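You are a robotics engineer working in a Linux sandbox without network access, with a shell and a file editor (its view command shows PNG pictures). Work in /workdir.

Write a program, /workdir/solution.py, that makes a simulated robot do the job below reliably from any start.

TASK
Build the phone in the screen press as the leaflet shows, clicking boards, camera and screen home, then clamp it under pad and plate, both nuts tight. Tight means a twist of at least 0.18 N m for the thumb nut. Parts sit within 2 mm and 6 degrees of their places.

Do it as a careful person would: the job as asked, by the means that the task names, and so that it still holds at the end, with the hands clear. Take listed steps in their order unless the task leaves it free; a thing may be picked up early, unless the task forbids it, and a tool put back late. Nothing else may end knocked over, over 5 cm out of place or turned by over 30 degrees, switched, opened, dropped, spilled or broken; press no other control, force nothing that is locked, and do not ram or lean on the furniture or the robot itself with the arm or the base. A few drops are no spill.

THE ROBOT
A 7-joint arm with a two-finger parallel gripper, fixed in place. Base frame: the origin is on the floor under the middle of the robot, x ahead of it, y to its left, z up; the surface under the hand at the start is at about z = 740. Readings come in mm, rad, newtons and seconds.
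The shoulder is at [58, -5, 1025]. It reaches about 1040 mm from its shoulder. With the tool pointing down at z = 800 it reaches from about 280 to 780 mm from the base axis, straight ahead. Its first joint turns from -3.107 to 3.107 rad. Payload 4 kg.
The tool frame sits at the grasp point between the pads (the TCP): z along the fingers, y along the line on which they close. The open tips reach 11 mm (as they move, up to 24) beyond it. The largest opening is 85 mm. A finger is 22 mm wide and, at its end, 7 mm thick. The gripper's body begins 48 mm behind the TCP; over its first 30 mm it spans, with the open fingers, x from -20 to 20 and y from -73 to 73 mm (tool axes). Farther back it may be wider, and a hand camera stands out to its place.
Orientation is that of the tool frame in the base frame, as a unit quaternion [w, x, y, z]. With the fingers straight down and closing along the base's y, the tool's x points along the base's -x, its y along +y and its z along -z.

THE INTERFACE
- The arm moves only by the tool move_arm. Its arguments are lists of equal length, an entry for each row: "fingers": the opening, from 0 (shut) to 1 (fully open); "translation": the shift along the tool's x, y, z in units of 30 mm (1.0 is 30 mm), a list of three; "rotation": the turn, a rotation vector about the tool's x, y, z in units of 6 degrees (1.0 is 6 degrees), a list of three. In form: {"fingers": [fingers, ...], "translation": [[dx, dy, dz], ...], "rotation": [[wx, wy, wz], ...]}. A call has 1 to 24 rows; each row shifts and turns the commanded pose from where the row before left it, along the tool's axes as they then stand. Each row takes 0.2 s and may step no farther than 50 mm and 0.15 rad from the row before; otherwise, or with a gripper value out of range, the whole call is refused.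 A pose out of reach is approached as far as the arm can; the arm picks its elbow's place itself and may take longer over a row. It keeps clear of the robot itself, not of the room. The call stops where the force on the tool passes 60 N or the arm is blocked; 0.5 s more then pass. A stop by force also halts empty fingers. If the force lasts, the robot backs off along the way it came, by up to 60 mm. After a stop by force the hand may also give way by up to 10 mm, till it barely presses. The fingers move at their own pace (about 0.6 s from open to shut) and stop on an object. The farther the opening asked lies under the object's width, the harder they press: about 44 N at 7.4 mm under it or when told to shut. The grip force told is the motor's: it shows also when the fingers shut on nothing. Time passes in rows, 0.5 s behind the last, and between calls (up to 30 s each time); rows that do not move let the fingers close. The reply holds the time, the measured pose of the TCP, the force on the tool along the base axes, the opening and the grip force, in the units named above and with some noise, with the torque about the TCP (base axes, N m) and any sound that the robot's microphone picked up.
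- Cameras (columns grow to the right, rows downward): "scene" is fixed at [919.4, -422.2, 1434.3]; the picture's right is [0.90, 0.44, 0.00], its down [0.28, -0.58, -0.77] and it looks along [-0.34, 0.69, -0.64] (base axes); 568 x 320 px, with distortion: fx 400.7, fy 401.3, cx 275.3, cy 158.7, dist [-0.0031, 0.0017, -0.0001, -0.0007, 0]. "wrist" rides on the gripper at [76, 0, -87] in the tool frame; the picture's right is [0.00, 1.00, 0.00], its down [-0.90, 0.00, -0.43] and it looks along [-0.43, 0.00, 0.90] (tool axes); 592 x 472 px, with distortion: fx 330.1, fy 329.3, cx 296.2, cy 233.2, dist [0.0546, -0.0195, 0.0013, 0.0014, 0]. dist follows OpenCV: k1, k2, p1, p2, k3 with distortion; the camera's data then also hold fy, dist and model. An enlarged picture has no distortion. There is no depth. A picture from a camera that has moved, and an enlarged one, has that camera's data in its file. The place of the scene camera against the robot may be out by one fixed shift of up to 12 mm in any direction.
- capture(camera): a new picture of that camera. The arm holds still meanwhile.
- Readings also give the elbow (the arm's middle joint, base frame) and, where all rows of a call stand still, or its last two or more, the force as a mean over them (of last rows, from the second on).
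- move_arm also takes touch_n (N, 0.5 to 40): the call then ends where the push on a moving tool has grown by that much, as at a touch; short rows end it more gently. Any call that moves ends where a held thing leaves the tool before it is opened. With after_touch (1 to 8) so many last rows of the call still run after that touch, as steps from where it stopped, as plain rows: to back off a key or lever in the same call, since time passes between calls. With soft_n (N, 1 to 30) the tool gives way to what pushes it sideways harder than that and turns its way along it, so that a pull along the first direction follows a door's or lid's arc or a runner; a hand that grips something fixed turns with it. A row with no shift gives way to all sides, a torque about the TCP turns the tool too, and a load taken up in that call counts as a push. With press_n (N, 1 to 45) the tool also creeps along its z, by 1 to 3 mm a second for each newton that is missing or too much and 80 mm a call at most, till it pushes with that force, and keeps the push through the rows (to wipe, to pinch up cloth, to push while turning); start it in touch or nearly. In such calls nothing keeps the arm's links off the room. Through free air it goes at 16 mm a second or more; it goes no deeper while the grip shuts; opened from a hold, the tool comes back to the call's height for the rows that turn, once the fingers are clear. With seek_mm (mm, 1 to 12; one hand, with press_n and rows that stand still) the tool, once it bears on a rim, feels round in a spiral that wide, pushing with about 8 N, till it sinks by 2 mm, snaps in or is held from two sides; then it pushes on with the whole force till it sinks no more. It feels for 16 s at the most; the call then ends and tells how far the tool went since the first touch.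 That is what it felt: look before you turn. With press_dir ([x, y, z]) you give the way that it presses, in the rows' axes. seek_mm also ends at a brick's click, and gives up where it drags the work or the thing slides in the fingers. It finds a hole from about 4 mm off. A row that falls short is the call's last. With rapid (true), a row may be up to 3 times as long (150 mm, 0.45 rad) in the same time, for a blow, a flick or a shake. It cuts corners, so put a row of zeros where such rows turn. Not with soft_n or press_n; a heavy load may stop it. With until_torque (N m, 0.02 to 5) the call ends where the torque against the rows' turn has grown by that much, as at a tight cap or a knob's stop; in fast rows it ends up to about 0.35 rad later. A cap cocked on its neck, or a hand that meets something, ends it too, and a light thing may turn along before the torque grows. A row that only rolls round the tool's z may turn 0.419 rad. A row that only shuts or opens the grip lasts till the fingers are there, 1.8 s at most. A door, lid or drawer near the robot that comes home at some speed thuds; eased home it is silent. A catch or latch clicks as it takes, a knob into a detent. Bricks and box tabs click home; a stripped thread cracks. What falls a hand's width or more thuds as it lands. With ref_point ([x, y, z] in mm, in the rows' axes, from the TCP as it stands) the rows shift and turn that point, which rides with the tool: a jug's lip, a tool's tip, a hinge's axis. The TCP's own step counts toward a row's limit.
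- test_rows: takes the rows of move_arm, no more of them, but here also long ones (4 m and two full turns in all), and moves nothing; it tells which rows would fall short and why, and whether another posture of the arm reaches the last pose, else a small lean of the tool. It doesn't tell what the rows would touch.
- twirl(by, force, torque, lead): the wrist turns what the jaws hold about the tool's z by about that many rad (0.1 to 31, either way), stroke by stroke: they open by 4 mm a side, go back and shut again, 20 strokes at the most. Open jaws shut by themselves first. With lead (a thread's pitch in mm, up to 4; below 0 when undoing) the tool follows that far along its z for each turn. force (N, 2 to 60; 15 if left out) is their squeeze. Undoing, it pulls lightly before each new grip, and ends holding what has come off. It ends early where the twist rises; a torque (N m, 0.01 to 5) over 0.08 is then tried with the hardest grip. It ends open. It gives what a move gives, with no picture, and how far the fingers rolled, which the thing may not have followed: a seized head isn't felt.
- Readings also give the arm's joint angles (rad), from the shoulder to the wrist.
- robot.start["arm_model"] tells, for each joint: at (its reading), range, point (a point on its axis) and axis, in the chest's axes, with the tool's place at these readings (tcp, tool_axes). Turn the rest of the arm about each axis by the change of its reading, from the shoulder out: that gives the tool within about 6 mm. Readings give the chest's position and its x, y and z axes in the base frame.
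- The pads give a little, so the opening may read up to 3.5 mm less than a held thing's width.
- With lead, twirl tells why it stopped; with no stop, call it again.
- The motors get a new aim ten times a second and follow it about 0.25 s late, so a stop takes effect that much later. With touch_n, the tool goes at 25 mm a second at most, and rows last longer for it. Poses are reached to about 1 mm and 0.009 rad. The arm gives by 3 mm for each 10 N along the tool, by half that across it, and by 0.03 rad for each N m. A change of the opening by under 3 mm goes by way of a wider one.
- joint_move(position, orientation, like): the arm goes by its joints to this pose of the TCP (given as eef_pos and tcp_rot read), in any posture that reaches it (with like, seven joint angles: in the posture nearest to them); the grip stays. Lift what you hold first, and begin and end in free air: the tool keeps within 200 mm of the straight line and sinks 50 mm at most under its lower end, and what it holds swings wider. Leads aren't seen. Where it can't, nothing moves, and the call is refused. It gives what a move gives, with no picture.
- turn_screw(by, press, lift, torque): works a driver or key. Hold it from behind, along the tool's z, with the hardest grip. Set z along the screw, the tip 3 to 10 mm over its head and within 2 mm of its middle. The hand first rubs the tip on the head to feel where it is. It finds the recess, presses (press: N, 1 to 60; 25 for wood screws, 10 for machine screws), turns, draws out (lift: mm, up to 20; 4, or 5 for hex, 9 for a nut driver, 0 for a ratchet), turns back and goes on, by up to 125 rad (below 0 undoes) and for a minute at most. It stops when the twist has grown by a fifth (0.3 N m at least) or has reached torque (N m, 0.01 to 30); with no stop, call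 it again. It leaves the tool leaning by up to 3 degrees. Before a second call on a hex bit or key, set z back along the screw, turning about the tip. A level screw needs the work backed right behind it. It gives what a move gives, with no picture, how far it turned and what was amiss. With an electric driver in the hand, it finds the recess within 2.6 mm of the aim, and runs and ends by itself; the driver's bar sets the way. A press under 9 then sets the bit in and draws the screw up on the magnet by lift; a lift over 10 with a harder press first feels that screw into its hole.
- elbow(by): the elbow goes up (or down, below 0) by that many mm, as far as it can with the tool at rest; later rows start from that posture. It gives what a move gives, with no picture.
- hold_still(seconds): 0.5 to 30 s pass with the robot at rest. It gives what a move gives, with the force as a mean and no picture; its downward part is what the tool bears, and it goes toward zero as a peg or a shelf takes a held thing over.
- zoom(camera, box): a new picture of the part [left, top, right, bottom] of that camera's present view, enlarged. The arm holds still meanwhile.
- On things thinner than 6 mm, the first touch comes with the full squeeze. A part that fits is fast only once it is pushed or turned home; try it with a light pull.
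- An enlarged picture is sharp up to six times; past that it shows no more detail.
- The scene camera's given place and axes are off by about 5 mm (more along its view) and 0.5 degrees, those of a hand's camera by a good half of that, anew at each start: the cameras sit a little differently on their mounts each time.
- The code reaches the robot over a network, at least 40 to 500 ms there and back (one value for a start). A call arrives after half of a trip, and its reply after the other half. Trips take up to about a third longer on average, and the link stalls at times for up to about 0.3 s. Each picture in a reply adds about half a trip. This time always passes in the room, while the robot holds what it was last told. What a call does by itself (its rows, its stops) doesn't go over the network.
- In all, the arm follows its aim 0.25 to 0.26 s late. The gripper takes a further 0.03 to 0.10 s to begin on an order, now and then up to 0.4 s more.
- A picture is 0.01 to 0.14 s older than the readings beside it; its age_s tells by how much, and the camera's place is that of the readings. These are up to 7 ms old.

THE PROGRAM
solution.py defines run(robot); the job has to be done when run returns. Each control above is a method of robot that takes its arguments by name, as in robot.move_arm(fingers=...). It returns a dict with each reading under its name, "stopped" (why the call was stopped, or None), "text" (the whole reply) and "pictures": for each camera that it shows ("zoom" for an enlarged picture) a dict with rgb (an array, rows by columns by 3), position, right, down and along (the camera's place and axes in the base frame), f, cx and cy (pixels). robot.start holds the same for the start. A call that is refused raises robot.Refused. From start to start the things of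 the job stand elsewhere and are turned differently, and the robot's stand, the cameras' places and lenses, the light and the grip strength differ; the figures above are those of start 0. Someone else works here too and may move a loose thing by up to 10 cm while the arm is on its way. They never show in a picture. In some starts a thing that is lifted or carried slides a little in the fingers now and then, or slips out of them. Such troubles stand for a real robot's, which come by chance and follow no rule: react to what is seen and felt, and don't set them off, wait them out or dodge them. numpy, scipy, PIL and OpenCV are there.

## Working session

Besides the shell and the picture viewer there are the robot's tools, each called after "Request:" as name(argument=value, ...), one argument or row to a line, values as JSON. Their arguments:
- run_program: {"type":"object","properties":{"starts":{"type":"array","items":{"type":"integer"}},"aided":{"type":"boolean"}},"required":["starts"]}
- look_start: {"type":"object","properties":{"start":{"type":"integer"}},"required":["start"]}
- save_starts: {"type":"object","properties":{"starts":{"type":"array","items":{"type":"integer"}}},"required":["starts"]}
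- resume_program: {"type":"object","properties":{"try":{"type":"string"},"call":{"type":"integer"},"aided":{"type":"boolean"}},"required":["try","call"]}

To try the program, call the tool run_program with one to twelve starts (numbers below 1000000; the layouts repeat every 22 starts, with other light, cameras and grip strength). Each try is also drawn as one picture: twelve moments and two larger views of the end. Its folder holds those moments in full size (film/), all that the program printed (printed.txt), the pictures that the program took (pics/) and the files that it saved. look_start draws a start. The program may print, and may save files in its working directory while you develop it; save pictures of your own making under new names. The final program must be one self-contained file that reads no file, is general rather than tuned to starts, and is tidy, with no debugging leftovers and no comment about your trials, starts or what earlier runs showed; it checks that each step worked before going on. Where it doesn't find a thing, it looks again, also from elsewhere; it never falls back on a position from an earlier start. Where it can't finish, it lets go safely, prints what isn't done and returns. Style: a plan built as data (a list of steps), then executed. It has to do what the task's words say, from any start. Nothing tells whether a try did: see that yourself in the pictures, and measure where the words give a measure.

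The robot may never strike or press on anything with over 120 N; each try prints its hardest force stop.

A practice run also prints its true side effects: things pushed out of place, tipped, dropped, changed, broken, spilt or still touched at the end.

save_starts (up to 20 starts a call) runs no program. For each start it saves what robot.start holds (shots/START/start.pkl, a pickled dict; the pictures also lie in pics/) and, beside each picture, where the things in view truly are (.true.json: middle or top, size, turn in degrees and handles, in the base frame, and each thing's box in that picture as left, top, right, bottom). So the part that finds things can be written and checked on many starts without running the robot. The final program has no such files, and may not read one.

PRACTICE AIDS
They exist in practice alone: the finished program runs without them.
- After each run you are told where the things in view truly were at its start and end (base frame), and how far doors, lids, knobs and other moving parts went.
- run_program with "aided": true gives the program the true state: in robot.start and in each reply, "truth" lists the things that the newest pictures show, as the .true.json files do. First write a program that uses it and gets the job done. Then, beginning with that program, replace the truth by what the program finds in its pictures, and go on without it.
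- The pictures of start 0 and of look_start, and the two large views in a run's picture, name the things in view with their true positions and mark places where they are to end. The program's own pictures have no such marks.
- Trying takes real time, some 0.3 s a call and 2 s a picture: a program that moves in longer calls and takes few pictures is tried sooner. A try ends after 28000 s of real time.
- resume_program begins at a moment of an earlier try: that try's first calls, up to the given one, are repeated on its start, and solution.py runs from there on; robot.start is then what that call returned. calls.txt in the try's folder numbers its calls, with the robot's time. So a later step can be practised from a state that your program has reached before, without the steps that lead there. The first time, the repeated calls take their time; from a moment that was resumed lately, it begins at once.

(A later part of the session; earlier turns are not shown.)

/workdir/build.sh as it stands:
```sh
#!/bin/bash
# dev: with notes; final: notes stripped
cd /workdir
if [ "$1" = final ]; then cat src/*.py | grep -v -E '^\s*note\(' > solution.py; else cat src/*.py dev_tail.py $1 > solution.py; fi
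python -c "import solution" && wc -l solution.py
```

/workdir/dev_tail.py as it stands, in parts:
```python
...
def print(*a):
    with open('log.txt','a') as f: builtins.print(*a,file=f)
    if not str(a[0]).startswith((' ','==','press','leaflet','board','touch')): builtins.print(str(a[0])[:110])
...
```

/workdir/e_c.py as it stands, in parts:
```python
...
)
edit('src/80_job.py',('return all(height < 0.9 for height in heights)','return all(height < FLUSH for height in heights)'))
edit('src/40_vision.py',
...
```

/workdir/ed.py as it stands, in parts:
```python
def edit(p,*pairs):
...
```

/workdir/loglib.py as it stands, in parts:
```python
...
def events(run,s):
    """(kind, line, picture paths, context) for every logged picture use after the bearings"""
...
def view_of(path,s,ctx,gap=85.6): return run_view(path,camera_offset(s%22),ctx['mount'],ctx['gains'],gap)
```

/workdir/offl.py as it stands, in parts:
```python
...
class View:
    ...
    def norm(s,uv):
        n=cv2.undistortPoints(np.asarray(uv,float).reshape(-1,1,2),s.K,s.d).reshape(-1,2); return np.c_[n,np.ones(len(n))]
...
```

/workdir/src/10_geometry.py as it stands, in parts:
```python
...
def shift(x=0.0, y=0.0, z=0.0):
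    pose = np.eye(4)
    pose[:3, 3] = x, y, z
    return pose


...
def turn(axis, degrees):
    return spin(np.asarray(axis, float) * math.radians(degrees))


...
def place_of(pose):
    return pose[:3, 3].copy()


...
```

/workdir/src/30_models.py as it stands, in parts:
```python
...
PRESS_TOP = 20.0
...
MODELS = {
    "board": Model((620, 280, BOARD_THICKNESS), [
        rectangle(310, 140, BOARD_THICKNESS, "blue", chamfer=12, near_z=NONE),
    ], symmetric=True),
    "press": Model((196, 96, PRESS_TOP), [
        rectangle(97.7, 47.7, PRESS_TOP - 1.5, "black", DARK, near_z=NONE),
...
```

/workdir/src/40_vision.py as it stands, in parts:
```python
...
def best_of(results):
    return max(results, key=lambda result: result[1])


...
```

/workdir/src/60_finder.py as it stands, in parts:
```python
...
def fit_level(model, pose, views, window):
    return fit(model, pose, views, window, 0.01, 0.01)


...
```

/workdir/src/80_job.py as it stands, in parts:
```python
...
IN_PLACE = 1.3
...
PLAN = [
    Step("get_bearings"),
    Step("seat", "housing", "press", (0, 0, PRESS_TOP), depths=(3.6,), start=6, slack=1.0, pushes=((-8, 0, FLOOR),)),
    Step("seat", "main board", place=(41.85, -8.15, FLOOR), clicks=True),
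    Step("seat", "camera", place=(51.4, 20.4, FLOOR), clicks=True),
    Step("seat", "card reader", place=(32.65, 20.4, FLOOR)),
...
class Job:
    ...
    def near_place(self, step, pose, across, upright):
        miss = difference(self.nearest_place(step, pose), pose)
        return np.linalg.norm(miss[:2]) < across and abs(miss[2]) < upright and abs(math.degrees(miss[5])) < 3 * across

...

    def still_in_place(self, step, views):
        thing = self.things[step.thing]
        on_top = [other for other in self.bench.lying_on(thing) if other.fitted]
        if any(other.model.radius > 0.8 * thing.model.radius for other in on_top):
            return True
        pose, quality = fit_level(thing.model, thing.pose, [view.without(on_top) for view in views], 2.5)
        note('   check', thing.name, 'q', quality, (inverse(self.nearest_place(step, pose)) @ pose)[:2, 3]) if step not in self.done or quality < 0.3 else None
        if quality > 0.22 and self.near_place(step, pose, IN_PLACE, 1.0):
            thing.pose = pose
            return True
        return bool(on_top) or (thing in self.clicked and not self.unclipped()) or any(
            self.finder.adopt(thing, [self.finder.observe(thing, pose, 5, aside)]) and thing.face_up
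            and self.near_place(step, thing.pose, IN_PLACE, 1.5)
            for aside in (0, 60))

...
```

```bash
cd /workdir && cat loglib.py t_pad2.py; cat src/40_vision.py | sed -n 1,330p
```

```text
from offlib import *
def pictures(run,s):
    return sorted((p for p in glob.glob(f'runs/{run}_start{s}/pics/*.png') if not os.path.basename(p).startswith('000_')),key=lambda p:int(os.path.basename(p).split('_')[0]))
def nums(t): return np.array([float(x) for x in re.findall(r'-?\d+\.?\d*(?:e-?\d+)?',t)])
def events(run,s):
    """(kind, line, picture paths, context) for every logged picture use after the bearings"""
    P=pictures(run,s); L=open(f'runs/{run}_start{s}/log.txt').read().split('\n'); k=None; ctx={}
    for l in L:
        if l.startswith('press ['):
            if 'gains' in l: ctx['gains']=nums(l.split('gains')[1])
            else:
                m=nums(l.split('mount')[1]); ctx['mount']=shift(*m[:3])@spin(np.radians(m[3:6])); n=nums(l); ctx['press']=level_pose(n[:3],n[3])
        if l.startswith('== ') and 'bearings' not in l: k=int(l.split('pics=')[1]); ctx['step']=l
        if k is None: continue
        t=l.strip(); kind=t.split(' ')[0]
        n={'look':2,'pick':1,'gauge':1,'base':1,'review':2,'comb':2,'nut':2 if 'on stud' in t else 0}.get(kind,0)
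        if kind=='pick': ctx['name']=re.match(r'pick (.*) q ',t)[1]; ctx['pick']=t
        if kind=='closed': ctx['closed']=nums(t)
        if kind=='review':
            d=nums(t)[1:]; ctx['press']=nudged(ctx['press'],d/(1,1,1,57,57,57)); ctx['review']=P[k:k+2]
        if n or kind=='check': yield kind,t,P[k:k+n],dict(ctx)
        k+=n
def view_of(path,s,ctx,gap=85.6): return run_view(path,camera_offset(s%22),ctx['mount'],ctx['gains'],gap)
from loglib import *
old=MODELS['pad']
new={'old':old,'bottom':Model((118,52,8),[rectangle(59,26,8,'yellow',near_z=0)],symmetric=True),
 'both':Model((118,52,8),[rectangle(59,26,8,'yellow',near_z=z) for z in (0,None)],symmetric=True),
 'top':Model((118,52,8),[rectangle(59,26,8,'yellow')],symmetric=True)}
ims=[]
for s in range(132,142):
  for kind,t,P,c in events('032',s):
    if kind=='gauge' and c['name']=='pad':
        v=view_of(P[0],s,c,52); slant,cost=nums(c['pick'])[-2:]
        best=None
        for g in flat_grips(old,(5.5,4.5),(0,15,-15)):
            if abs(g.cost-cost)<0.01 and abs(tilt_of(g.tool(np.eye(4))@FLIP)-slant)<3:
                p=v.tool@shift(*c['closed'][2:5])@g.hold; miss=np.linalg.norm(flat(place_of(p)-place_of(c['press'])))+tilt_of(p)
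                if best is None or miss<best[0]: best=miss,p
        p0=best[1]; out=''
        for n,m in new.items():
            R=[fit(m,shift(*(v.tool[:3,0]*a))@p0,[v],2.0,0.2,2.0) for a in (0,2.5,-2.5,5,-5,7.5,-7.5)]
            D=[difference(inverse(v.tool)@p0,inverse(v.tool)@p) for p,q in R]
            k=np.argmax([q-0.1*np.clip(abs(d[0])-1.5,0,1) for (p,q),d in zip(R,D)]); d=D[k]
            out+=f' | {n} x{d[0]:5.1f} tilt{d[4]*57:5.1f} q{R[k][1]:.2f}'
            if n=='both' and s in(139,140): ims.append(draw(m,R[k][0],v))
        print(s,t[8:19],out)
save('v/m1.png',np.hstack(ims))
# -------------------------------------------------------------------- vision

# Hue with its tolerance (degrees), then the ranges of saturation and value.
COLOURS = {
    "blue": (203, 14, (0.4, 9), (0.15, 9)),
    "navy": (226, 14, (0.25, 9), (0.15, 9)),
    "lilac": (225, 25, (0.13, 0.6), (0.3, 9)),
    "green": (140, 32, (0.3, 9), (0.1, 9)),
    "mint": (135, 45, (0.09, 0.5), (0.3, 9)),
    "lime": (78, 14, (0.45, 9), (0.25, 9)),
    "yellow": (51, 11, (0.45, 9), (0.3, 9)),
    "straw": (45, 18, (0.15, 9), (0.3, 9)),
    "gold": (43, 13, (0.27, 9), (0.15, 9)),
    "brass": (95, 68, (0.2, 9), (0.07, 9)),
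    "orange": (29, 11, (0.4, 9), (0.3, 9)),
    "peach": (32, 18, (0.22, 0.75), (0.3, 9)),
    "red": (0, 18, (0.35, 9), (0.2, 9)),
    "pink": (0, 25, (0.15, 0.6), (0.3, 9)),
    "black": (0, 180, (-9, 9), (-9, 0.3)),
    "slate": (0, 180, (-9, 0.48), (-9, 0.55)),
    "pale": (0, 180, (-9, 0.27), (0.33, 9)),
}
SHRINK = 4


def ramp(values, low, high, softness):
    return np.clip(0.5 + np.minimum(values - low, high - values) / softness, 0, 1)


def likeness(hsv, colour):
    hue, spread, saturations, values = COLOURS[colour]
    return (ramp(abs(wrap(hsv[..., 0] - hue)), -99, spread + (spread == 180) * 99, 10)
            * ramp(hsv[..., 1], *saturations, 0.12) * ramp(hsv[..., 2], *values, 0.16))


class View:
    """A picture with its camera, and with the parts of it that are hidden."""

    def __init__(self, picture, mount=np.eye(4), gains=np.ones(3)):
        self.raw = picture["rgb"]
        self.focal = np.array([picture["f"], picture.get("fy", picture["f"])])
        self.centre = np.array([picture["cx"], picture["cy"]])
        self.distortion = np.array(picture.get("dist", np.zeros(5)), float)
        self.told = shift(*picture["position"])
        axes = np.array([picture["right"], picture["down"], picture["along"]]).T
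        self.told[:3, :3] = Rotation.from_matrix(axes).as_matrix()
        self.open = np.ones(self.raw.shape[:2], np.float32)
        self.open[[0, -1]] = self.open[:, [0, -1]] = 0
        self.correct(mount, gains)

    def correct(self, mount, gains):
        """Allow for the way the camera sits on its mount and for its colour cast."""
        self.pose = self.told @ mount
        self.rgb = (self.raw * gains / 255).astype(np.float32)
        self.hsv = cv2.cvtColor(self.rgb, cv2.COLOR_RGB2HSV)
        self.maps = {}

    @property
    def eye(self):
        return self.pose[:3, 3]

    def project(self, points):
        local = (points - self.eye) @ self.pose[:3, :3]
        x, y = (local[..., k] / np.maximum(local[..., 2], 1.0) for k in (0, 1))
        k1, k2, p1, p2, _ = self.distortion
        r2 = np.minimum(x * x + y * y, 2.0)
        radial = 1 + r2 * (k1 + r2 * k2)
        bent = np.stack([x * radial + 2 * p1 * x * y + p2 * (r2 + 2 * x * x),
                         y * radial + 2 * p2 * x * y + p1 * (r2 + 2 * y * y)], axis=-1)
        return bent * self.focal + self.centre

    def rays(self, pixels):
        bent = ((np.asarray(pixels, float) - self.centre) / self.focal).reshape(-1, 1, 2)
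        straight = cv2.undistortPoints(bent, np.eye(3), self.distortion).reshape(-1, 2)
        return unit(np.c_[straight, np.ones(len(straight))] @ self.pose[:3, :3].T)

    def pixel_size(self, point):
        return float((point - self.eye) @ self.pose[:3, 2] / self.focal[0])

    def read(self, image, points):
        pixels = self.project(points).astype(np.float32)
        values = cv2.remap(image, pixels.reshape(len(pixels), -1, 2), None, cv2.INTER_LINEAR)
        return values.reshape(pixels.shape[:-1] + image.shape[2:])

    def colour(self, name):
        if name not in self.maps:
            self.maps[name] = likeness(self.hsv, name).astype(np.float32)
        return self.maps[name]

    def hide(self, pose, box, margin=0.8):
        """Blank out a box that stands between the camera and the work."""
        points = carry(pose, corners(*((low - margin, high + margin) for low, high in box)))
        outline = cv2.convexHull(np.clip(self.project(points), -9e3, 9e3).round().astype(np.int32))
        cv2.fillConvexPoly(self.open, outline, 0.0)

    def without(self, things):
        """The same picture with those things blanked out."""
        other = copy.copy(self)
        other.open = self.open.copy()
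        for thing in things:
            x, y, z = thing.model.size
            other.hide(thing.pose, ((-x / 2, x / 2), (-y / 2, y / 2), (z / 2, z)), 0.3)
        return other


def crossing(origins, rays):
    """The point nearest to all of the rays."""
    across = [np.eye(3) - np.outer(ray, ray) for ray in rays]
    return np.linalg.lstsq(sum(across), sum(a @ o for a, o in zip(across, origins)), rcond=None)[0]


def blend(agreements):
    return np.exp(np.mean([np.log(0.12 + 0.88 * value) for value in agreements], axis=0))


def colour_match(model, pose, view):
    """How well the picture has the model's colours where they belong."""
    if isinstance(model, Nut):
        return max(float(view.read(view.colour("brass"), carry(pose, circle(8, NUT_WAIST, 16))).mean()), 0.25)
    agreements = []
    for name, wanted, points in model.colours:
        points = carry(pose, points)
        shown = view.read(view.open, points) > 0.9
        if shown.sum() > 2:
            share = view.read(view.colour(name), points)[shown].mean()
            agreements.append(share if wanted else 1 - share)
    return float(blend(agreements)) if agreements else 0.5


def scan(model, views, frame, reach, count, finest=1.0):
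    """Level poses within `reach` of the frame whose colours suit the model, best first, with scores."""
    cell = max(finest, model.radius / 24)
    border = math.ceil(1.15 * (model.radius + 6) / cell) + 1
    nx, ny = np.ceil(np.broadcast_to(reach, 2) / cell).astype(int)
    xs, ys = np.meshgrid(*(np.arange(-n - border, n + border + 1) * cell for n in (nx, ny)))
    ground = carry(frame, np.dstack([xs, ys, np.full(xs.shape, model.size[2])]))
    period = 180 if model.symmetric else 360
    yaws = np.arange(0, 1 if isinstance(model, Nut) else period, np.clip(round(90 * cell / model.radius), 5, 15))
    yaws = wrap(yaws, period)
    scores, weights = np.zeros((len(yaws), 2 * ny + 1, 2 * nx + 1), np.float32), 0.02
    for view in views:
        shown = view.read(view.open, ground)
        layers = [view.read(view.colour(name), ground) for name, _, _ in model.colours]
        layers = [cv2.blur(layer if wanted else 1 - layer, (2, 2), anchor=(0, 0)) * shown + 0.2 * (1 - shown)
                  for layer, (_, wanted, _) in zip(layers, model.colours)]
        weight = (cv2.blur(shown, (border, border)) * unit(view.eye - ground)[..., 2])[border:-border, border:-border] ** 4
        weights = weights + weight
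        for score, yaw in zip(scores, yaws):
            agreements = []
            for layer, (_, _, points) in zip(layers, model.colours):
                cells = np.floor(carry(turn(Z, yaw), points)[:, :2] / cell).astype(int) + border
                agreements.append(sum(layer[j:j + 2 * ny + 1, i:i + 2 * nx + 1] for i, j in cells) / len(cells))
            parallax = np.ones((2 * int(5 / cell) + 1,) * 2) if len(views) > 1 else np.ones((1, 1))
            score += weight * cv2.blur(cv2.dilate(blend(agreements), parallax), parallax.shape)
    scores /= weights
    found = []
    apart = math.ceil(max(model.size[:2].min() / 2, 12 * (len(views) > 1)) / cell)
    for _ in range(count):
        k, j, i = np.unravel_index(scores.argmax(), scores.shape)
        found.append((float(scores[k, j, i]), frame @ level_pose(((i - nx) * cell, (j - ny) * cell, 0), yaws[k])))
        alike = abs(wrap(yaws - yaws[k], period)) < (50 if len(views) == 1 else 360)
        scores[alike, max(j - apart, 0):j + apart + 1, max(i - apart, 0):i + apart + 1] = 0
    return found


def lengthwise(edges):
    return abs(edges["tangent"][:, 0]) > abs(edges["tangent"][:, 1])


def trace_edges(model, pose, view, window):
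    """Find the model's edges in the picture, within `window` mm of where they are expected."""
    edges = model.edges_seen_from(carry(inverse(pose), view.eye), window)
    if not len(edges["point"]):
        return None
    points = carry(pose, edges["point"])
    tangents, normals = (edges[key] @ pose[:3, :3].T for key in ("tangent", "normal"))
    step = max(window / 9, 0.5 * view.pixel_size(place_of(pose)))
    across = np.arange(-math.ceil(window / step) - 2, math.ceil(window / step) + 3) * step
    along = edges["length"][:, None] * np.array([-0.3, 0, 0.3])
    grid = (points[:, None, None] + along[:, :, None, None] * tangents[:, None, None]
            + across[:, None] * normals[:, None, None])
    shown = view.read(view.open, grid)[:, :, 2:-2].min(axis=(1, 2)) > 0.9
    profile = view.read(view.rgb, grid).mean(axis=1) ** 0.7
    slope = profile[:, 2:] - profile[:, :-2]
    strength = np.linalg.norm(slope, axis=2)
    strength[slope.sum(axis=2) * edges["contrast"][:, None] > 0] *= 0.15
    inner = across[1:-1]
    peaks = (strength[:, 1:-1] >= strength[:, :-2]) & (strength[:, 1:-1] >= strength[:, 2:])
    liking = np.sqrt(strength[:, 1:-1]) * np.exp(-0.5 * (inner[1:-1] / (0.75 * max(window, step))) ** 2) * peaks
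    best, row = liking.argmax(axis=1) + 1, np.arange(len(points))
    low, peak, high = (strength[row, best + k] for k in (-1, 0, 1))
    offset = inner[best] + step * np.clip(0.5 * (low - high) / np.minimum(low - 2 * peak + high, -1e-6), -0.5, 0.5)
    planes = unit(np.cross(points + offset[:, None] * normals - view.eye, tangents))
    traced = dict(point=points, plane=planes, miss=((points - view.eye) * planes).sum(axis=1),
                  weight=np.clip((peak * (liking.max(axis=1) > 0) - 0.012) / 0.05, 0, 1), lengthwise=lengthwise(edges))
    return {key: value[shown] for key, value in traced.items()} if shown.any() else None


def trace_all(model, pose, views, window):
    traces = [traced for view in views if (traced := trace_edges(model, pose, view, window))]
    return {key: np.concatenate([one[key] for one in traces]) for key in traces[0]} if traces else None


def quality_of(model, pose, views, tolerance):
    """From 0 to 1: how well the pictures bear out the model's colours and its edges, lengthwise and across."""
    traced = trace_all(model, pose, views, 3 * tolerance)
    if not traced:
        return 0.0
    hits = traced["weight"] * np.exp(-(traced["miss"] / tolerance) ** 2)
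    shares = [hits[traced["lengthwise"] == way].sum() / max((traced["lengthwise"] == way).sum(),
                                                            0.2 * (lengthwise(model.edges) == way).sum() * len(views))
              for way in (True, False)]
    sharpness = 2 * shares[0] * shares[1] / max(sum(shares), 1e-6)
    return float(sharpness * math.sqrt(max(colour_match(model, pose, view) for view in views)))


def motion_rows(traced, pivot):
    return np.c_[traced["plane"], np.cross(traced["point"] - pivot, traced["plane"])]


def robust_step(rows, misses, weights, scale, stiffness, pull):
    """A least-squares step that gives little weight to outliers."""
    step = np.zeros(rows.shape[1])
    for _ in range(4):
        trust = weights / (1 + ((misses + rows @ step) / scale) ** 2) ** 2 / scale ** 2
        normal = (rows * trust[:, None]).T @ rows + np.diag(stiffness)
        step = -np.linalg.solve(normal, rows.T @ (trust * misses) + stiffness * pull)
    return step


def fit(model, start, views, window=3.0, z_slack=5.0, tilt_slack=8.0):
    """Move the model until its edges lie on those in the pictures; gives pose and quality."""
    stiffness = 4 / np.array([5, 5, z_slack, math.radians(tilt_slack), math.radians(tilt_slack), 0.2]) ** 2
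    finest = max(0.55, 1.6 * min(view.pixel_size(place_of(start)) for view in views))
    pose = start
    for size in np.r_[window, np.geomspace(max(window, finest), finest, 6), finest]:
        traced = trace_all(model, pose, views, size)
        if not traced:
            return start, 0.0
        pose = nudged(pose, robust_step(motion_rows(traced, place_of(pose)), traced["miss"], traced["weight"],
                                        size * 0.55, stiffness, difference(start, pose)))
    return pose, quality_of(model, pose, views, 0.6 * finest)


def best_of(results):
    return max(results, key=lambda result: result[1])


def calibrate(model, pose, views):
    """Find how the camera really sits on its mount, from views of a level thing of known height."""
    marks = model.edges["point"][::6]
    sightings = [view.project(carry(locate(model, [view], pose, 22)[0], marks)) for view in views]

    def misses(guess):
        for view in views:
            view.pose = view.told @ shift(*guess[3:6]) @ spin(guess[6:] / 200)
        points = carry(pose @ level_pose((*guess[:2], 0), guess[2]), marks)
        return np.ravel([view.project(points) - seen for view, seen in zip(views, sightings)])

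    best = least_squares(misses, np.zeros(9), loss="soft_l1").x
    pose, mount = pose @ level_pose((*best[:2], 0), best[2]), shift(*best[3:6]) @ spin(best[6:] / 200)
    stiffness = 1 / np.array([99, 99, 1e-3, 1e-5, 1e-5, 9, 9, 9, 9, 0.1, 0.1, 0.1]) ** 2
    for size in (3, 2, 1.5, 1.2, 1, 1, 1):
        rows, traces = [], []
        for view in views:
            view.pose = view.told @ mount
            if traced := trace_edges(model, pose, view, size):
                of_camera = motion_rows(traced, view.eye).reshape(-1, 3) @ view.pose[:3, :3]
                rows.append(np.c_[motion_rows(traced, place_of(pose)), -of_camera.reshape(-1, 6)])
                traces.append(traced)
        step = robust_step(np.vstack(rows), *(np.concatenate([t[key] for t in traces]) for key in ("miss", "weight")),
                           size * 0.5, stiffness, np.zeros(12))
        pose, mount = nudged(pose, step[:6]), mount @ shift(*step[6:9]) @ spin(step[9:])
    return pose, mount


def sightings(model, views, frame, reach):
    """Scored poses, parallel to the frame, that the colours in the pictures suggest."""
    found = [scan(model, [view], frame, reach, 2) for view in views]
    paired = []
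    for choice in itertools.product(*found):
        first = choice[0][1]
        if all(abs(wrap(angle_between(first, pose), 180 if model.symmetric else 360)) < 25 for _, pose in choice):
            tops = [carry(pose, Z * model.size[2]) for _, pose in choice]
            top = crossing([view.eye for view in views], [unit(top - view.eye) for top, view in zip(tops, views)])
            if len(views) > 1 and abs(top[2] - tops[0][2]) < 45:
                paired.append((np.mean([score for score, _ in choice]) + 0.05, shift(*(top - tops[0])) @ first))
    return paired + [one[0] for one in found]


def search_window(model):
    return float(np.clip(model.radius / 7, 2.0, 5.0))


def locate(model, views, guess, reach):
    """The best pose of a more or less level thing within `reach` of the guess, with its quality."""
    if isinstance(model, Nut):
        return locate_nut(model, views, guess, reach)
    starts = [guess] + [pose for _, pose in sightings(model, views, level_pose(place_of(guess), yaw_of(guess)), reach)]
    pose, quality = best_of(fit(model, start, views, search_window(model), 20, 20) for start in starts)
    sight = np.mean([view.eye for view in views], axis=0) - place_of(pose)
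    starts = [shift(*(sight * rise / sight[2])) @ pose for rise in (0, 3.3, -3.3, 6.6, -6.6)]
    starts += [level_pose(place_of(start), yaw_of(start)) for start in starts if quality < 0.65]
    return best_of([(pose, quality)] + [fit(model, start, views, 0.6 * search_window(model), 20, 20) for start in starts])


def credit(model, pose, views, support):
    """From 0 to 1: whether all the model's colours show; a plain one also has to rest on the support."""
    shares = []
    for name, wanted, points in model.colours:
        points = carry(pose, points)
        shown = [(view, view.read(view.open, points) > 0.9) for view in views]
        seen = [view.read(view.colour(name), points)[part].mean() for view, part in shown if part.mean() > 0.3]
        if wanted and (seen or support):
            shares.append(max(seen, default=0.0))
    if not shares or tilt_of(pose) > (62 if model.size[1] > model.size[2] else 35):
        return 0.0
    if support is None:
        return float(np.clip((sorted(shares)[len(shares) // 5] - 0.1) / 0.4, 0.02, 1))
    gap = support.clearance(carry(pose, model.hull(4)), -1)
    return float(np.clip((min(shares) - 0.45) / 0.35, 0.02, 1) * np.clip(min(gap + 4, 8 - gap) / 2, 0.02, 1))


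SLANTS = [turn(Z, heading) @ turn(Y, tilt) @ turn(Z, -heading)
          for tilt, step in ((0, 360), (25, 60), (45, 40)) for heading in range(0, 360, step)]


def rummage(model, views, guess, reach, support=None):
    """A slower search, for a thing that may lie aslant or among clutter; gives pose and quality."""
    dice, results = np.random.default_rng(0), []
```

```bash
cd /workdir && cat > t_chk.py <<'E'
from loglib import *
import collections
steps={s.thing:s for s in PLAN if s.action=='seat'}
R=collections.defaultdict(list)
OFF=[(0,0)]+[(a,b) for r in (2.5,3.5,5,7,9) for a,b in ((r,0),(-r,0),(0,r),(0,-r))]
for s in range(132,142):
  last={}
  for kind,t,P,c in events('032',s):
    if kind=='check':
        name=re.match(r'check (.*) q',t)[1]
        if f'({name})' in c['step']: last[name]=(t,c)
  for name,(t,c) in last.items():
    if name in('housing',) or (s==139 and name=='pad'): continue
    st=steps[name]; m=MODELS[name]; press=c['press']
    views=[view_of(p,s,c,0) for p in c['review']]
    base=press if st.on=='press' else press@shift(z=PRESS_TOP)
    cands=[fit_level(m,base@turn(Z,a)@shift(*st.place),views,2.5) for a in (0,180)]
    pose,q=best_of(cands)
    res=[]
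    for o in OFF:
        e=pose@shift(*o); p,qq=fit_level(m,e,views,2.5)
        d=np.linalg.norm(place_of(p)-place_of(e)); res.append((qq if d<1.3 else 0))
    R[name].append((q,max(res[1:]),OFF[1+int(np.argmax(res[1:]))]))
for n,v in R.items(): print(n,' '.join(f'{a:.2f}/{b:.2f}{o if b>0.4 else ""}' for a,b,o in v))
E
./py t_chk.py
```

```text
main board 0.70/0.44(0, -3.5) 0.69/0.43(0, -3.5) 0.66/0.43(0, -3.5) 0.62/0.34 0.68/0.43(0, -3.5) 0.65/0.41(0, -2.5) 0.67/0.41(0, -3.5) 0.69/0.44(0, -2.5) 0.50/0.36 0.70/0.43(0, -3.5)
camera 0.86/0.41(0, -3.5) 0.90/0.39 0.84/0.42(0, -3.5) 0.74/0.37 0.78/0.33 0.73/0.35 0.69/0.35 0.78/0.34 0.78/0.38 0.67/0.33
card reader 0.66/0.40 0.67/0.43(3.5, 0) 0.80/0.50(5, 0) 0.72/0.48(3.5, 0) 0.68/0.46(5, 0) 0.66/0.44(5, 0) 0.51/0.35 0.84/0.51(5, 0) 0.64/0.42(5, 0) 0.80/0.50(-5, 0)
charging board 0.72/0.47(0, 2.5) 0.73/0.48(0, 2.5) 0.78/0.52(0, 2.5) 0.71/0.48(0, 2.5) 0.73/0.51(0, 2.5) 0.61/0.44(0, 2.5) 0.83/0.55(0, 2.5) 0.72/0.47(0, 2.5) 0.73/0.51(0, 2.5) 0.78/0.50(2.5, 0)
motor 0.82/0.56(-3.5, 0) 0.84/0.55(-5, 0) 0.81/0.43(5, 0) 0.75/0.50(-5, 0) 0.67/0.50(-5, 0) 0.66/0.47(-5, 0) 0.82/0.53(5, 0) 0.79/0.58(-5, 0) 0.75/0.52(-3.5, 0) 0.84/0.52(-5, 0)
speaker 0.86/0.59(3.5, 0) 0.78/0.51(3.5, 0) 0.67/0.59(2.5, 0) 0.90/0.56(3.5, 0) 0.80/0.59(0, -3.5) 0.59/0.73(-2.5, 0) 0.46/0.60(-2.5, 0) 0.88/0.72(2.5, 0) 0.68/0.83(-2.5, 0) 0.82/0.63(0, -2.5)
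battery 0.53/0.48(0, -2.5) 0.54/0.44(0, -2.5) 0.69/0.60(0, -2.5) 0.67/0.61(0, -2.5) 0.63/0.61(0, -2.5) 0.48/0.48(0, -2.5) 0.76/0.69(0, -2.5) 0.65/0.36 0.59/0.58(0, -2.5) 0.68/0.58(0, -2.5)
screen 0.57/0.25 0.59/0.24 0.64/0.21 0.52/0.24 0.57/0.17 0.49/0.18 0.59/0.33 0.53/0.21 0.57/0.26 0.54/0.18
pad 0.83/0.44(0, 3.5) 0.79/0.42(-3.5, 0) 0.78/0.46(0, -3.5) 0.84/0.37 0.82/0.45(0, -3.5) 0.56/0.37 0.85/0.47(0, 2.5) 0.73/0.41(0, -3.5) 0.76/0.45(0, -3.5)
plate 0.66/0.27 0.74/0.22 0.65/0.35 0.69/0.24 0.61/0.29 0.72/0.25 0.72/0.31 0.61/0.28 0.71/0.30 0.69/0.27
```

```bash
cd /workdir && cat > e_d.py <<'E'
from ed import edit
edit('src/80_job.py',
("""    def still_in_place(self, step, views):
""","""    def still_in_place(self, step, views):
        \"\"\"Whether the pictures show the thing in its place; one that was not felt to lie flat has to show clearly.\"\"\"
"""),
("if quality > 0.22 and self.near_place(step, pose, IN_PLACE, 1.0):","if quality > (0.22 if step.pushes else 0.55) and self.near_place(step, pose, IN_PLACE, 1.0):"))
E
python e_d.py && ./build.sh x_stress.py && python t_fake.py | tail -5; cat src/20_arm.py
```

```text
2512 solution.py
undefined set()
unused {'_', 'pickle', 'check_clips', '__str__', 'tighten', 'run_down', 'seat', '__getattr__'}
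unknown attrs {'DRUMS', 'RIMS'}
# ----------------------------------------------------------------------- arm

FULL_GAP = 85.0
PAD_HALF_WIDTH = 11.0
PAD_THICKNESS = 7.0
ARM_STIFFNESS = 1.6
SPLAY = 0.25
THREAD_PITCH = 1.0


def tip_depth(gap):
    """How far the fingertips reach beyond the TCP; they swing on an arc."""
    return math.sqrt(55.0 ** 2 - (gap / 2 - 6.5) ** 2) - 30.85


def finger_boxes(gap):
    """Pads, their backs and their links, as x, y and z ranges in the tool frame."""
    tip, inner = tip_depth(gap), gap / 2
    one_side = [
        (PAD_HALF_WIDTH, (inner, inner + PAD_THICKNESS), (tip - 38, tip)),
        (8, (inner + PAD_THICKNESS, inner + 14), (tip - 38, tip - 9)),
        (18, (inner, inner + 20), (tip - 60, tip - 38)),
        (12, (inner + 20, min(inner + 55, 75)), (-75, tip - 46)),
    ]
    return [((-half, half), sorted((side * near, side * far)), heights)
            for half, (near, far), heights in one_side for side in (1, -1)]


def finger_tips(gap):
    return np.vstack([corners(spaced(*xs, 4), spaced(*ys, 4), (zs[1], zs[1] - 6)) for xs, ys, zs in finger_boxes(gap)[:2]])


PALM = ((-20, 20), (-73, 73), (-78, -48))
BODY_BOXES = [
    PALM,
    ((-40, 40), (-40, 40), (-340, -70)),
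    ((55, 100), (-18, 18), (-120, -76)),
    ((35, 78), (-50, 50), (-165, -125)),
    ((-60, -35), (-20, 20), (-110, -55)),
]


def box_skin(box, step):
    grid = corners(*(spaced(low, high, step) for low, high in box))
    on_face = [np.isclose(grid[:, k], end) for k in range(3) for end in box[k]]
    return grid[np.any(on_face, axis=0)]


BODY_POINTS = np.vstack([box_skin(box, 24) for box in BODY_BOXES])


def hand_points(gap):
    """Points all over the hand, each with the sideways margin that it needs."""
    boxes = finger_boxes(gap)
    groups = [(finger_tips(gap), 0.0),
              (np.vstack([box_skin(box, 8) for box in boxes[:4]]), 0.0),
              (np.vstack([box_skin(box, 13) for box in boxes[4:]]), 5.0),
              (BODY_POINTS, 11.0)]
    return (np.vstack([points for points, _ in groups]),
            np.concatenate([np.full(len(points), margin) for points, margin in groups]))


class Arm:
    """Moves the tool and keeps track of its commanded and measured pose."""

    def __init__(self, robot):
        self.robot = robot
        model = robot.start["arm_model"]
        joints = np.array(model["point"]) + robot.start["chest position"]
        tcp = np.array(model["tcp"]) + robot.start["chest position"]
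        self.shoulder = np.r_[joints[0, :2], joints[1, 2]]
        self.links = np.linalg.norm(np.diff([joints[1], joints[3], joints[5], tcp], axis=0), axis=1)
        self.opening = FULL_GAP
        self.dice = np.random.default_rng(0)
        self.snaps = self.pops = 0
        self.read(robot.start)
        self.aim = self.pose

    def read(self, reply):
        w, x, y, z = reply["tcp_rot"]
        self.pose = shift(*reply["eef_pos"])
        self.pose[:3, :3] = Rotation.from_quat([x, y, z, w]).as_matrix()
        self.gap = reply["finger_gap"]
        self.grip = reply["finger_force"]
        self.joints = np.array(reply["joint angles"])
        self.force = np.array(reply.get("mean force", reply["contact_force"]))
        self.listen(reply)
        return reply

    def listen(self, reply):
        """Count the clips that are heard to take and to let go."""
        heard = " ".join(re.findall(r"heard: (.*)", reply["text"]))
        self.snaps += heard.count("snap")
        self.pops += heard.count("pop")

    def posture(self, pose, near=None):
        """Joint angles with the elbow up, or None if the pose is out of reach."""
        upper, fore, hand = self.links
        wrist = place_of(pose) - hand * pose[:3, 2] - self.shoulder
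        span = np.linalg.norm(wrist)
        if not 290 < span < upper + fore - 4:
            return None
        heading = math.atan2(wrist[1], wrist[0])
        lean = math.acos(wrist[2] / span) - math.acos((upper ** 2 + span ** 2 - fore ** 2) / (2 * upper * span))
        bend = math.pi - math.acos((upper ** 2 + fore ** 2 - span ** 2) / (2 * upper * fore))
        rest = (spin(Z * heading) @ spin(Y * (lean + bend))).T @ pose @ turn(Z, 180)
        angles = np.array([-math.atan2(rest[1, 2], rest[0, 2]), math.acos(np.clip(rest[2, 2], -1, 1)),
                           -math.atan2(rest[2, 1], -rest[2, 0])])
        choices = np.array([angles, angles * (1, -1, 1) + (math.pi, 0, math.pi)])
        middle = np.zeros(3) if near is None else near[4:]
        choices = middle + wrap(choices - middle, 2 * math.pi)
        cost = abs(choices - middle) @ ((1, 0, 0) if near is None else (1, 1, 1))
        return np.r_[-heading, lean, 0, bend, choices[cost.argmin()]]

    @staticmethod
    def within_limits(joints, spare=0.0):
        """The wrist also has to stay bent downward, or it would wind itself up."""
        return (joints is not None and joints[5] * math.cos(joints[4]) > 0.2
                and bool(np.all(abs(joints[4:]) < np.array([2.9, 2.0, 2.95]) - spare)))

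    def reaches(self, pose, lift=45.0):
        postures = [self.posture(shift(z=height) @ pose) for height in (0, lift)]
        return all(self.within_limits(joints, (0, 0.02, 0.15)) for joints in postures)

    def course(self, start, goal, bow):
        """Poses along a line that bows toward the robot, turning the way round that the wrist allows."""
        swing0, yaw0 = swing_and_yaw(start @ FLIP)
        swing1, yaw1 = swing_and_yaw(goal @ FLIP)
        short = wrap(yaw1 - yaw0)
        inward = -unit(flat(place_of(start) + place_of(goal)))
        options = []
        for twist in (short, short - math.copysign(360, short)):
            angle = math.hypot(math.radians(twist), np.linalg.norm(swing1 - swing0))
            distance = np.linalg.norm(place_of(goal) - place_of(start)) + 4 * bow
            count = max(1, math.ceil(max(distance / 12, angle / 0.065)))
            poses = [shift(*(place_of(start) * (1 - u) + place_of(goal) * u + 4 * u * (1 - u) * bow * inward))
                     @ spin(swing0 * (1 - u) + swing1 * u) @ pointing_down(yaw0 + twist * u)
                     for u in np.linspace(0, 1, count + 1)]
            joints, strain = self.joints, 0.0
            for pose in poses:
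                found = self.posture(pose, joints)
                joints = joints if found is None else found
                strain += max(0.0, abs(joints[6]) - 2.95)
            options.append((strain + 1e-3 * abs(twist), poses))
        return min(options, key=lambda option: option[0])[1]

    def follow(self, poses, rest=0, **options):
        """Send one row per pose, then `rest` rows that stand still."""
        poses = list(poses) + [poses[-1]] * rest
        for first in range(0, len(poses), 24):
            batch = [self.aim] + poses[first:first + 24]
            steps = [inverse(a) @ b for a, b in zip(batch, batch[1:])]
            reply = self.read(self.robot.move_arm(
                fingers=[self.opening / FULL_GAP] * len(steps),
                translation=[(place_of(step) / 30).tolist() for step in steps],
                rotation=[(np.degrees(rotation_vector(step)) / 6).tolist() for step in steps],
                **options))
            self.aim = batch[-1]
            if reply["stopped"] or "out of reach" in reply["text"] or "press_n" in options:
                self.resume_from(batch[0], batch[-1], reply)
                break
        return reply

    def resume_from(self, start, goal, reply):
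        """Where the commanded pose lies after a call that was cut short."""
        if "on the row's line" in (reply["stopped"] or "") and angle_between(start, goal) < 0.5:
            line = unit(place_of(goal) - place_of(start))
            self.aim = shift(*(line * (line @ (place_of(self.pose) - place_of(start))))) @ start
        else:
            self.aim = self.pose

    def line(self, goal, step=20.0, rest=0, **options):
        """A short straight move."""
        change = inverse(self.aim) @ goal
        count = max(1, math.ceil(max(np.linalg.norm(place_of(change)) / step, angle_between(self.aim, goal) / 6)))
        poses = [self.aim @ shift(*(place_of(change) * u)) @ spin(rotation_vector(change) * u)
                 for u in np.arange(1, count + 1) / count]
        return self.follow(poses, rest, **options)

    def rise(self, height, **options):
        return self.line(shift(z=height) @ self.aim, **options)

    def travel(self, goal, relief, load=None, headroom=10.0):
        """Go up, across and down, with hand and load clear of everything."""
        points, margins = hand_points(self.gap)
        margins = margins + 6
        if load is not None:
            points, margins = np.vstack([points, load]), np.r_[margins, np.full(len(load), 8.0)]
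        ways = []
        for bow in (0, 70, 160):
            course = self.course(self.aim, goal, bow)
            lacks = np.array([headroom - relief.clearance(carry(pose, points), margins) for pose in course])
            heights = np.array([pose[2, 3] for pose in course])
            cruise = (heights + lacks).max() if lacks.max() > 0 else 0.0
            across = [shift(z=max(0.0, cruise - height)) @ pose for pose, height in zip(course, heights)]
            faults = np.mean([not self.within_limits(self.posture(pose), (0, 0, -9)) for pose in across[1:]])
            ways.append((faults, course, across))
            if not faults:
                break
        _, course, across = min(ways, key=lambda way: way[0])
        pace = 3 if angle_between(across[0], across[1]) < 2.6 else 2
        reply = self.follow(self.climb(course[0], across[0]) + across[:0:-pace][::-1]
                            + self.climb(across[-1], course[-1]), rest=2)
        if reply["stopped"] or np.linalg.norm(place_of(self.pose) - place_of(goal)) > 8:
            raise Trouble("the arm was stopped on its way: " + (reply["stopped"] or "out of reach"))
        self.aim = nudged(self.aim, 0.3 * difference(self.aim, self.pose))

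    @staticmethod
    def climb(start, goal):
        rise = goal[2, 3] - start[2, 3]
        if abs(rise) < 0.1:
            return []
        count = math.ceil(abs(rise) / 20)
        return [start] + [shift(z=rise * (k + 1) / count) @ start for k in range(count)] + [goal]

    def settle(self, goal, across=0.3, upright=0.45, tries=30):
        """Creep onto a pose. The joints move in small steps, so the aim is varied till one fits."""
        outward = unit(flat(place_of(goal) - self.shoulder))
        axes = np.array([np.cross(Z, outward), outward, Z])
        tip = Z * tip_depth(self.gap)
        offset, roll = np.zeros(3), np.zeros(3)
        for attempt in range(tries):
            self.line(nudged(goal, np.r_[offset @ axes, roll[[1, 0, 2]] * (1, 1, 0) @ axes]))
            miss = axes @ (carry(self.pose, tip) - carry(goal, tip))
            off = abs(miss) > np.array([across, across, upright]) * (1 + attempt / tries)
            if not off.any():
                break
            off[1:] = off[1:].any()
            lag = axes @ (place_of(self.pose) - place_of(self.aim))
            self.aim = shift(*(off * lag * np.where(abs(lag) > 1.2, 0.7, 1 / min(attempt + 3, 6)) @ axes)) @ self.aim
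            offset[off] = self.dice.uniform(-0.2, 0.2, off.sum())
            roll[off] = self.dice.uniform(-0.004, 0.004, off.sum())

    def set_gap(self, opening):
        self.opening = float(np.clip(opening, 0, FULL_GAP))
        return self.follow([self.aim], rest=2)

    def open_clear(self, relief):
        """Rise until the fingers can open wide, and open them."""
        hands = [hand_points(gap) for gap in np.linspace(self.gap, FULL_GAP, 6)]
        lack = 6 - min(relief.clearance(carry(self.aim, points), margins + 4) for points, margins in hands)
        if lack > 0:
            self.rise(min(lack, 60))
        self.set_gap(FULL_GAP)

    def rest_force(self):
        self.follow([self.aim], rest=2)
        return self.force

    def tip(self):
        return carry(self.pose, Z * tip_depth(self.gap))

    def touch_down(self, depth, force=3.5):
        """Go down until something is felt; tells whether it was."""
        return bool(self.rise(-depth, step=40, touch_n=force)["stopped"])

    def bear(self, force, rest_force):
        """Push down with that force, easing off sideways so that the work is not dragged."""
        inward = unit(flat(self.shoulder - place_of(self.pose)))
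        for _ in range(10):
            push = self.force - rest_force
            if push[2] > 0.9 * force:
                break
            down = min(max((force - push[2]) / ARM_STIFFNESS, 0.8), 5.0)
            aside = np.clip(flat(push) / (3 * ARM_STIFFNESS), -1, 1) + inward * down * SPLAY
            self.line(shift(*(aside - Z * down)) @ self.aim, rest=2)

    def back_off(self, height):
        """Come away upward from a push, by the way in which the arm springs back."""
        self.line(shift(z=0.5) @ shift(*(place_of(self.pose) - place_of(self.aim))) @ self.aim)
        self.rise(height)

    def twirl(self, angle):
        """Run a nut down by that angle; tells whether it ran freely all the way."""
        while angle > 0.3:
            reply = self.read(self.robot.twirl(by=min(angle, 31), force=20, lead=THREAD_PITCH, torque=0.08))
            note('   twirl', angle, brief(reply))
            self.aim, self.opening = self.pose, min(self.gap, FULL_GAP)
            if "stopped" in reply["text"] or reply["fingers rolled"] < 0.2:
                return False
            angle -= reply["fingers rolled"]
        return True

    def wring(self, limit):
        """Turn what is gripped by 60 degrees or to that twist; gives the greatest twist and how far the jaws were forced."""
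        twists, gaps = [0.0], [self.gap]
        while len(twists) <= 8 and twists[-1] < limit:
            reply = self.follow([self.aim @ turn(Z, 7.5) @ shift(z=THREAD_PITCH * 7.5 / 360)], rest=2)
            twists.append(reply["wrist_torque"][2])
            gaps.append(self.gap)
        note('   wring', np.array(twists[1:]), np.array(gaps).round(1), self.snaps, self.pops)
        return max(twists), max(gaps - np.minimum.accumulate(gaps))
```

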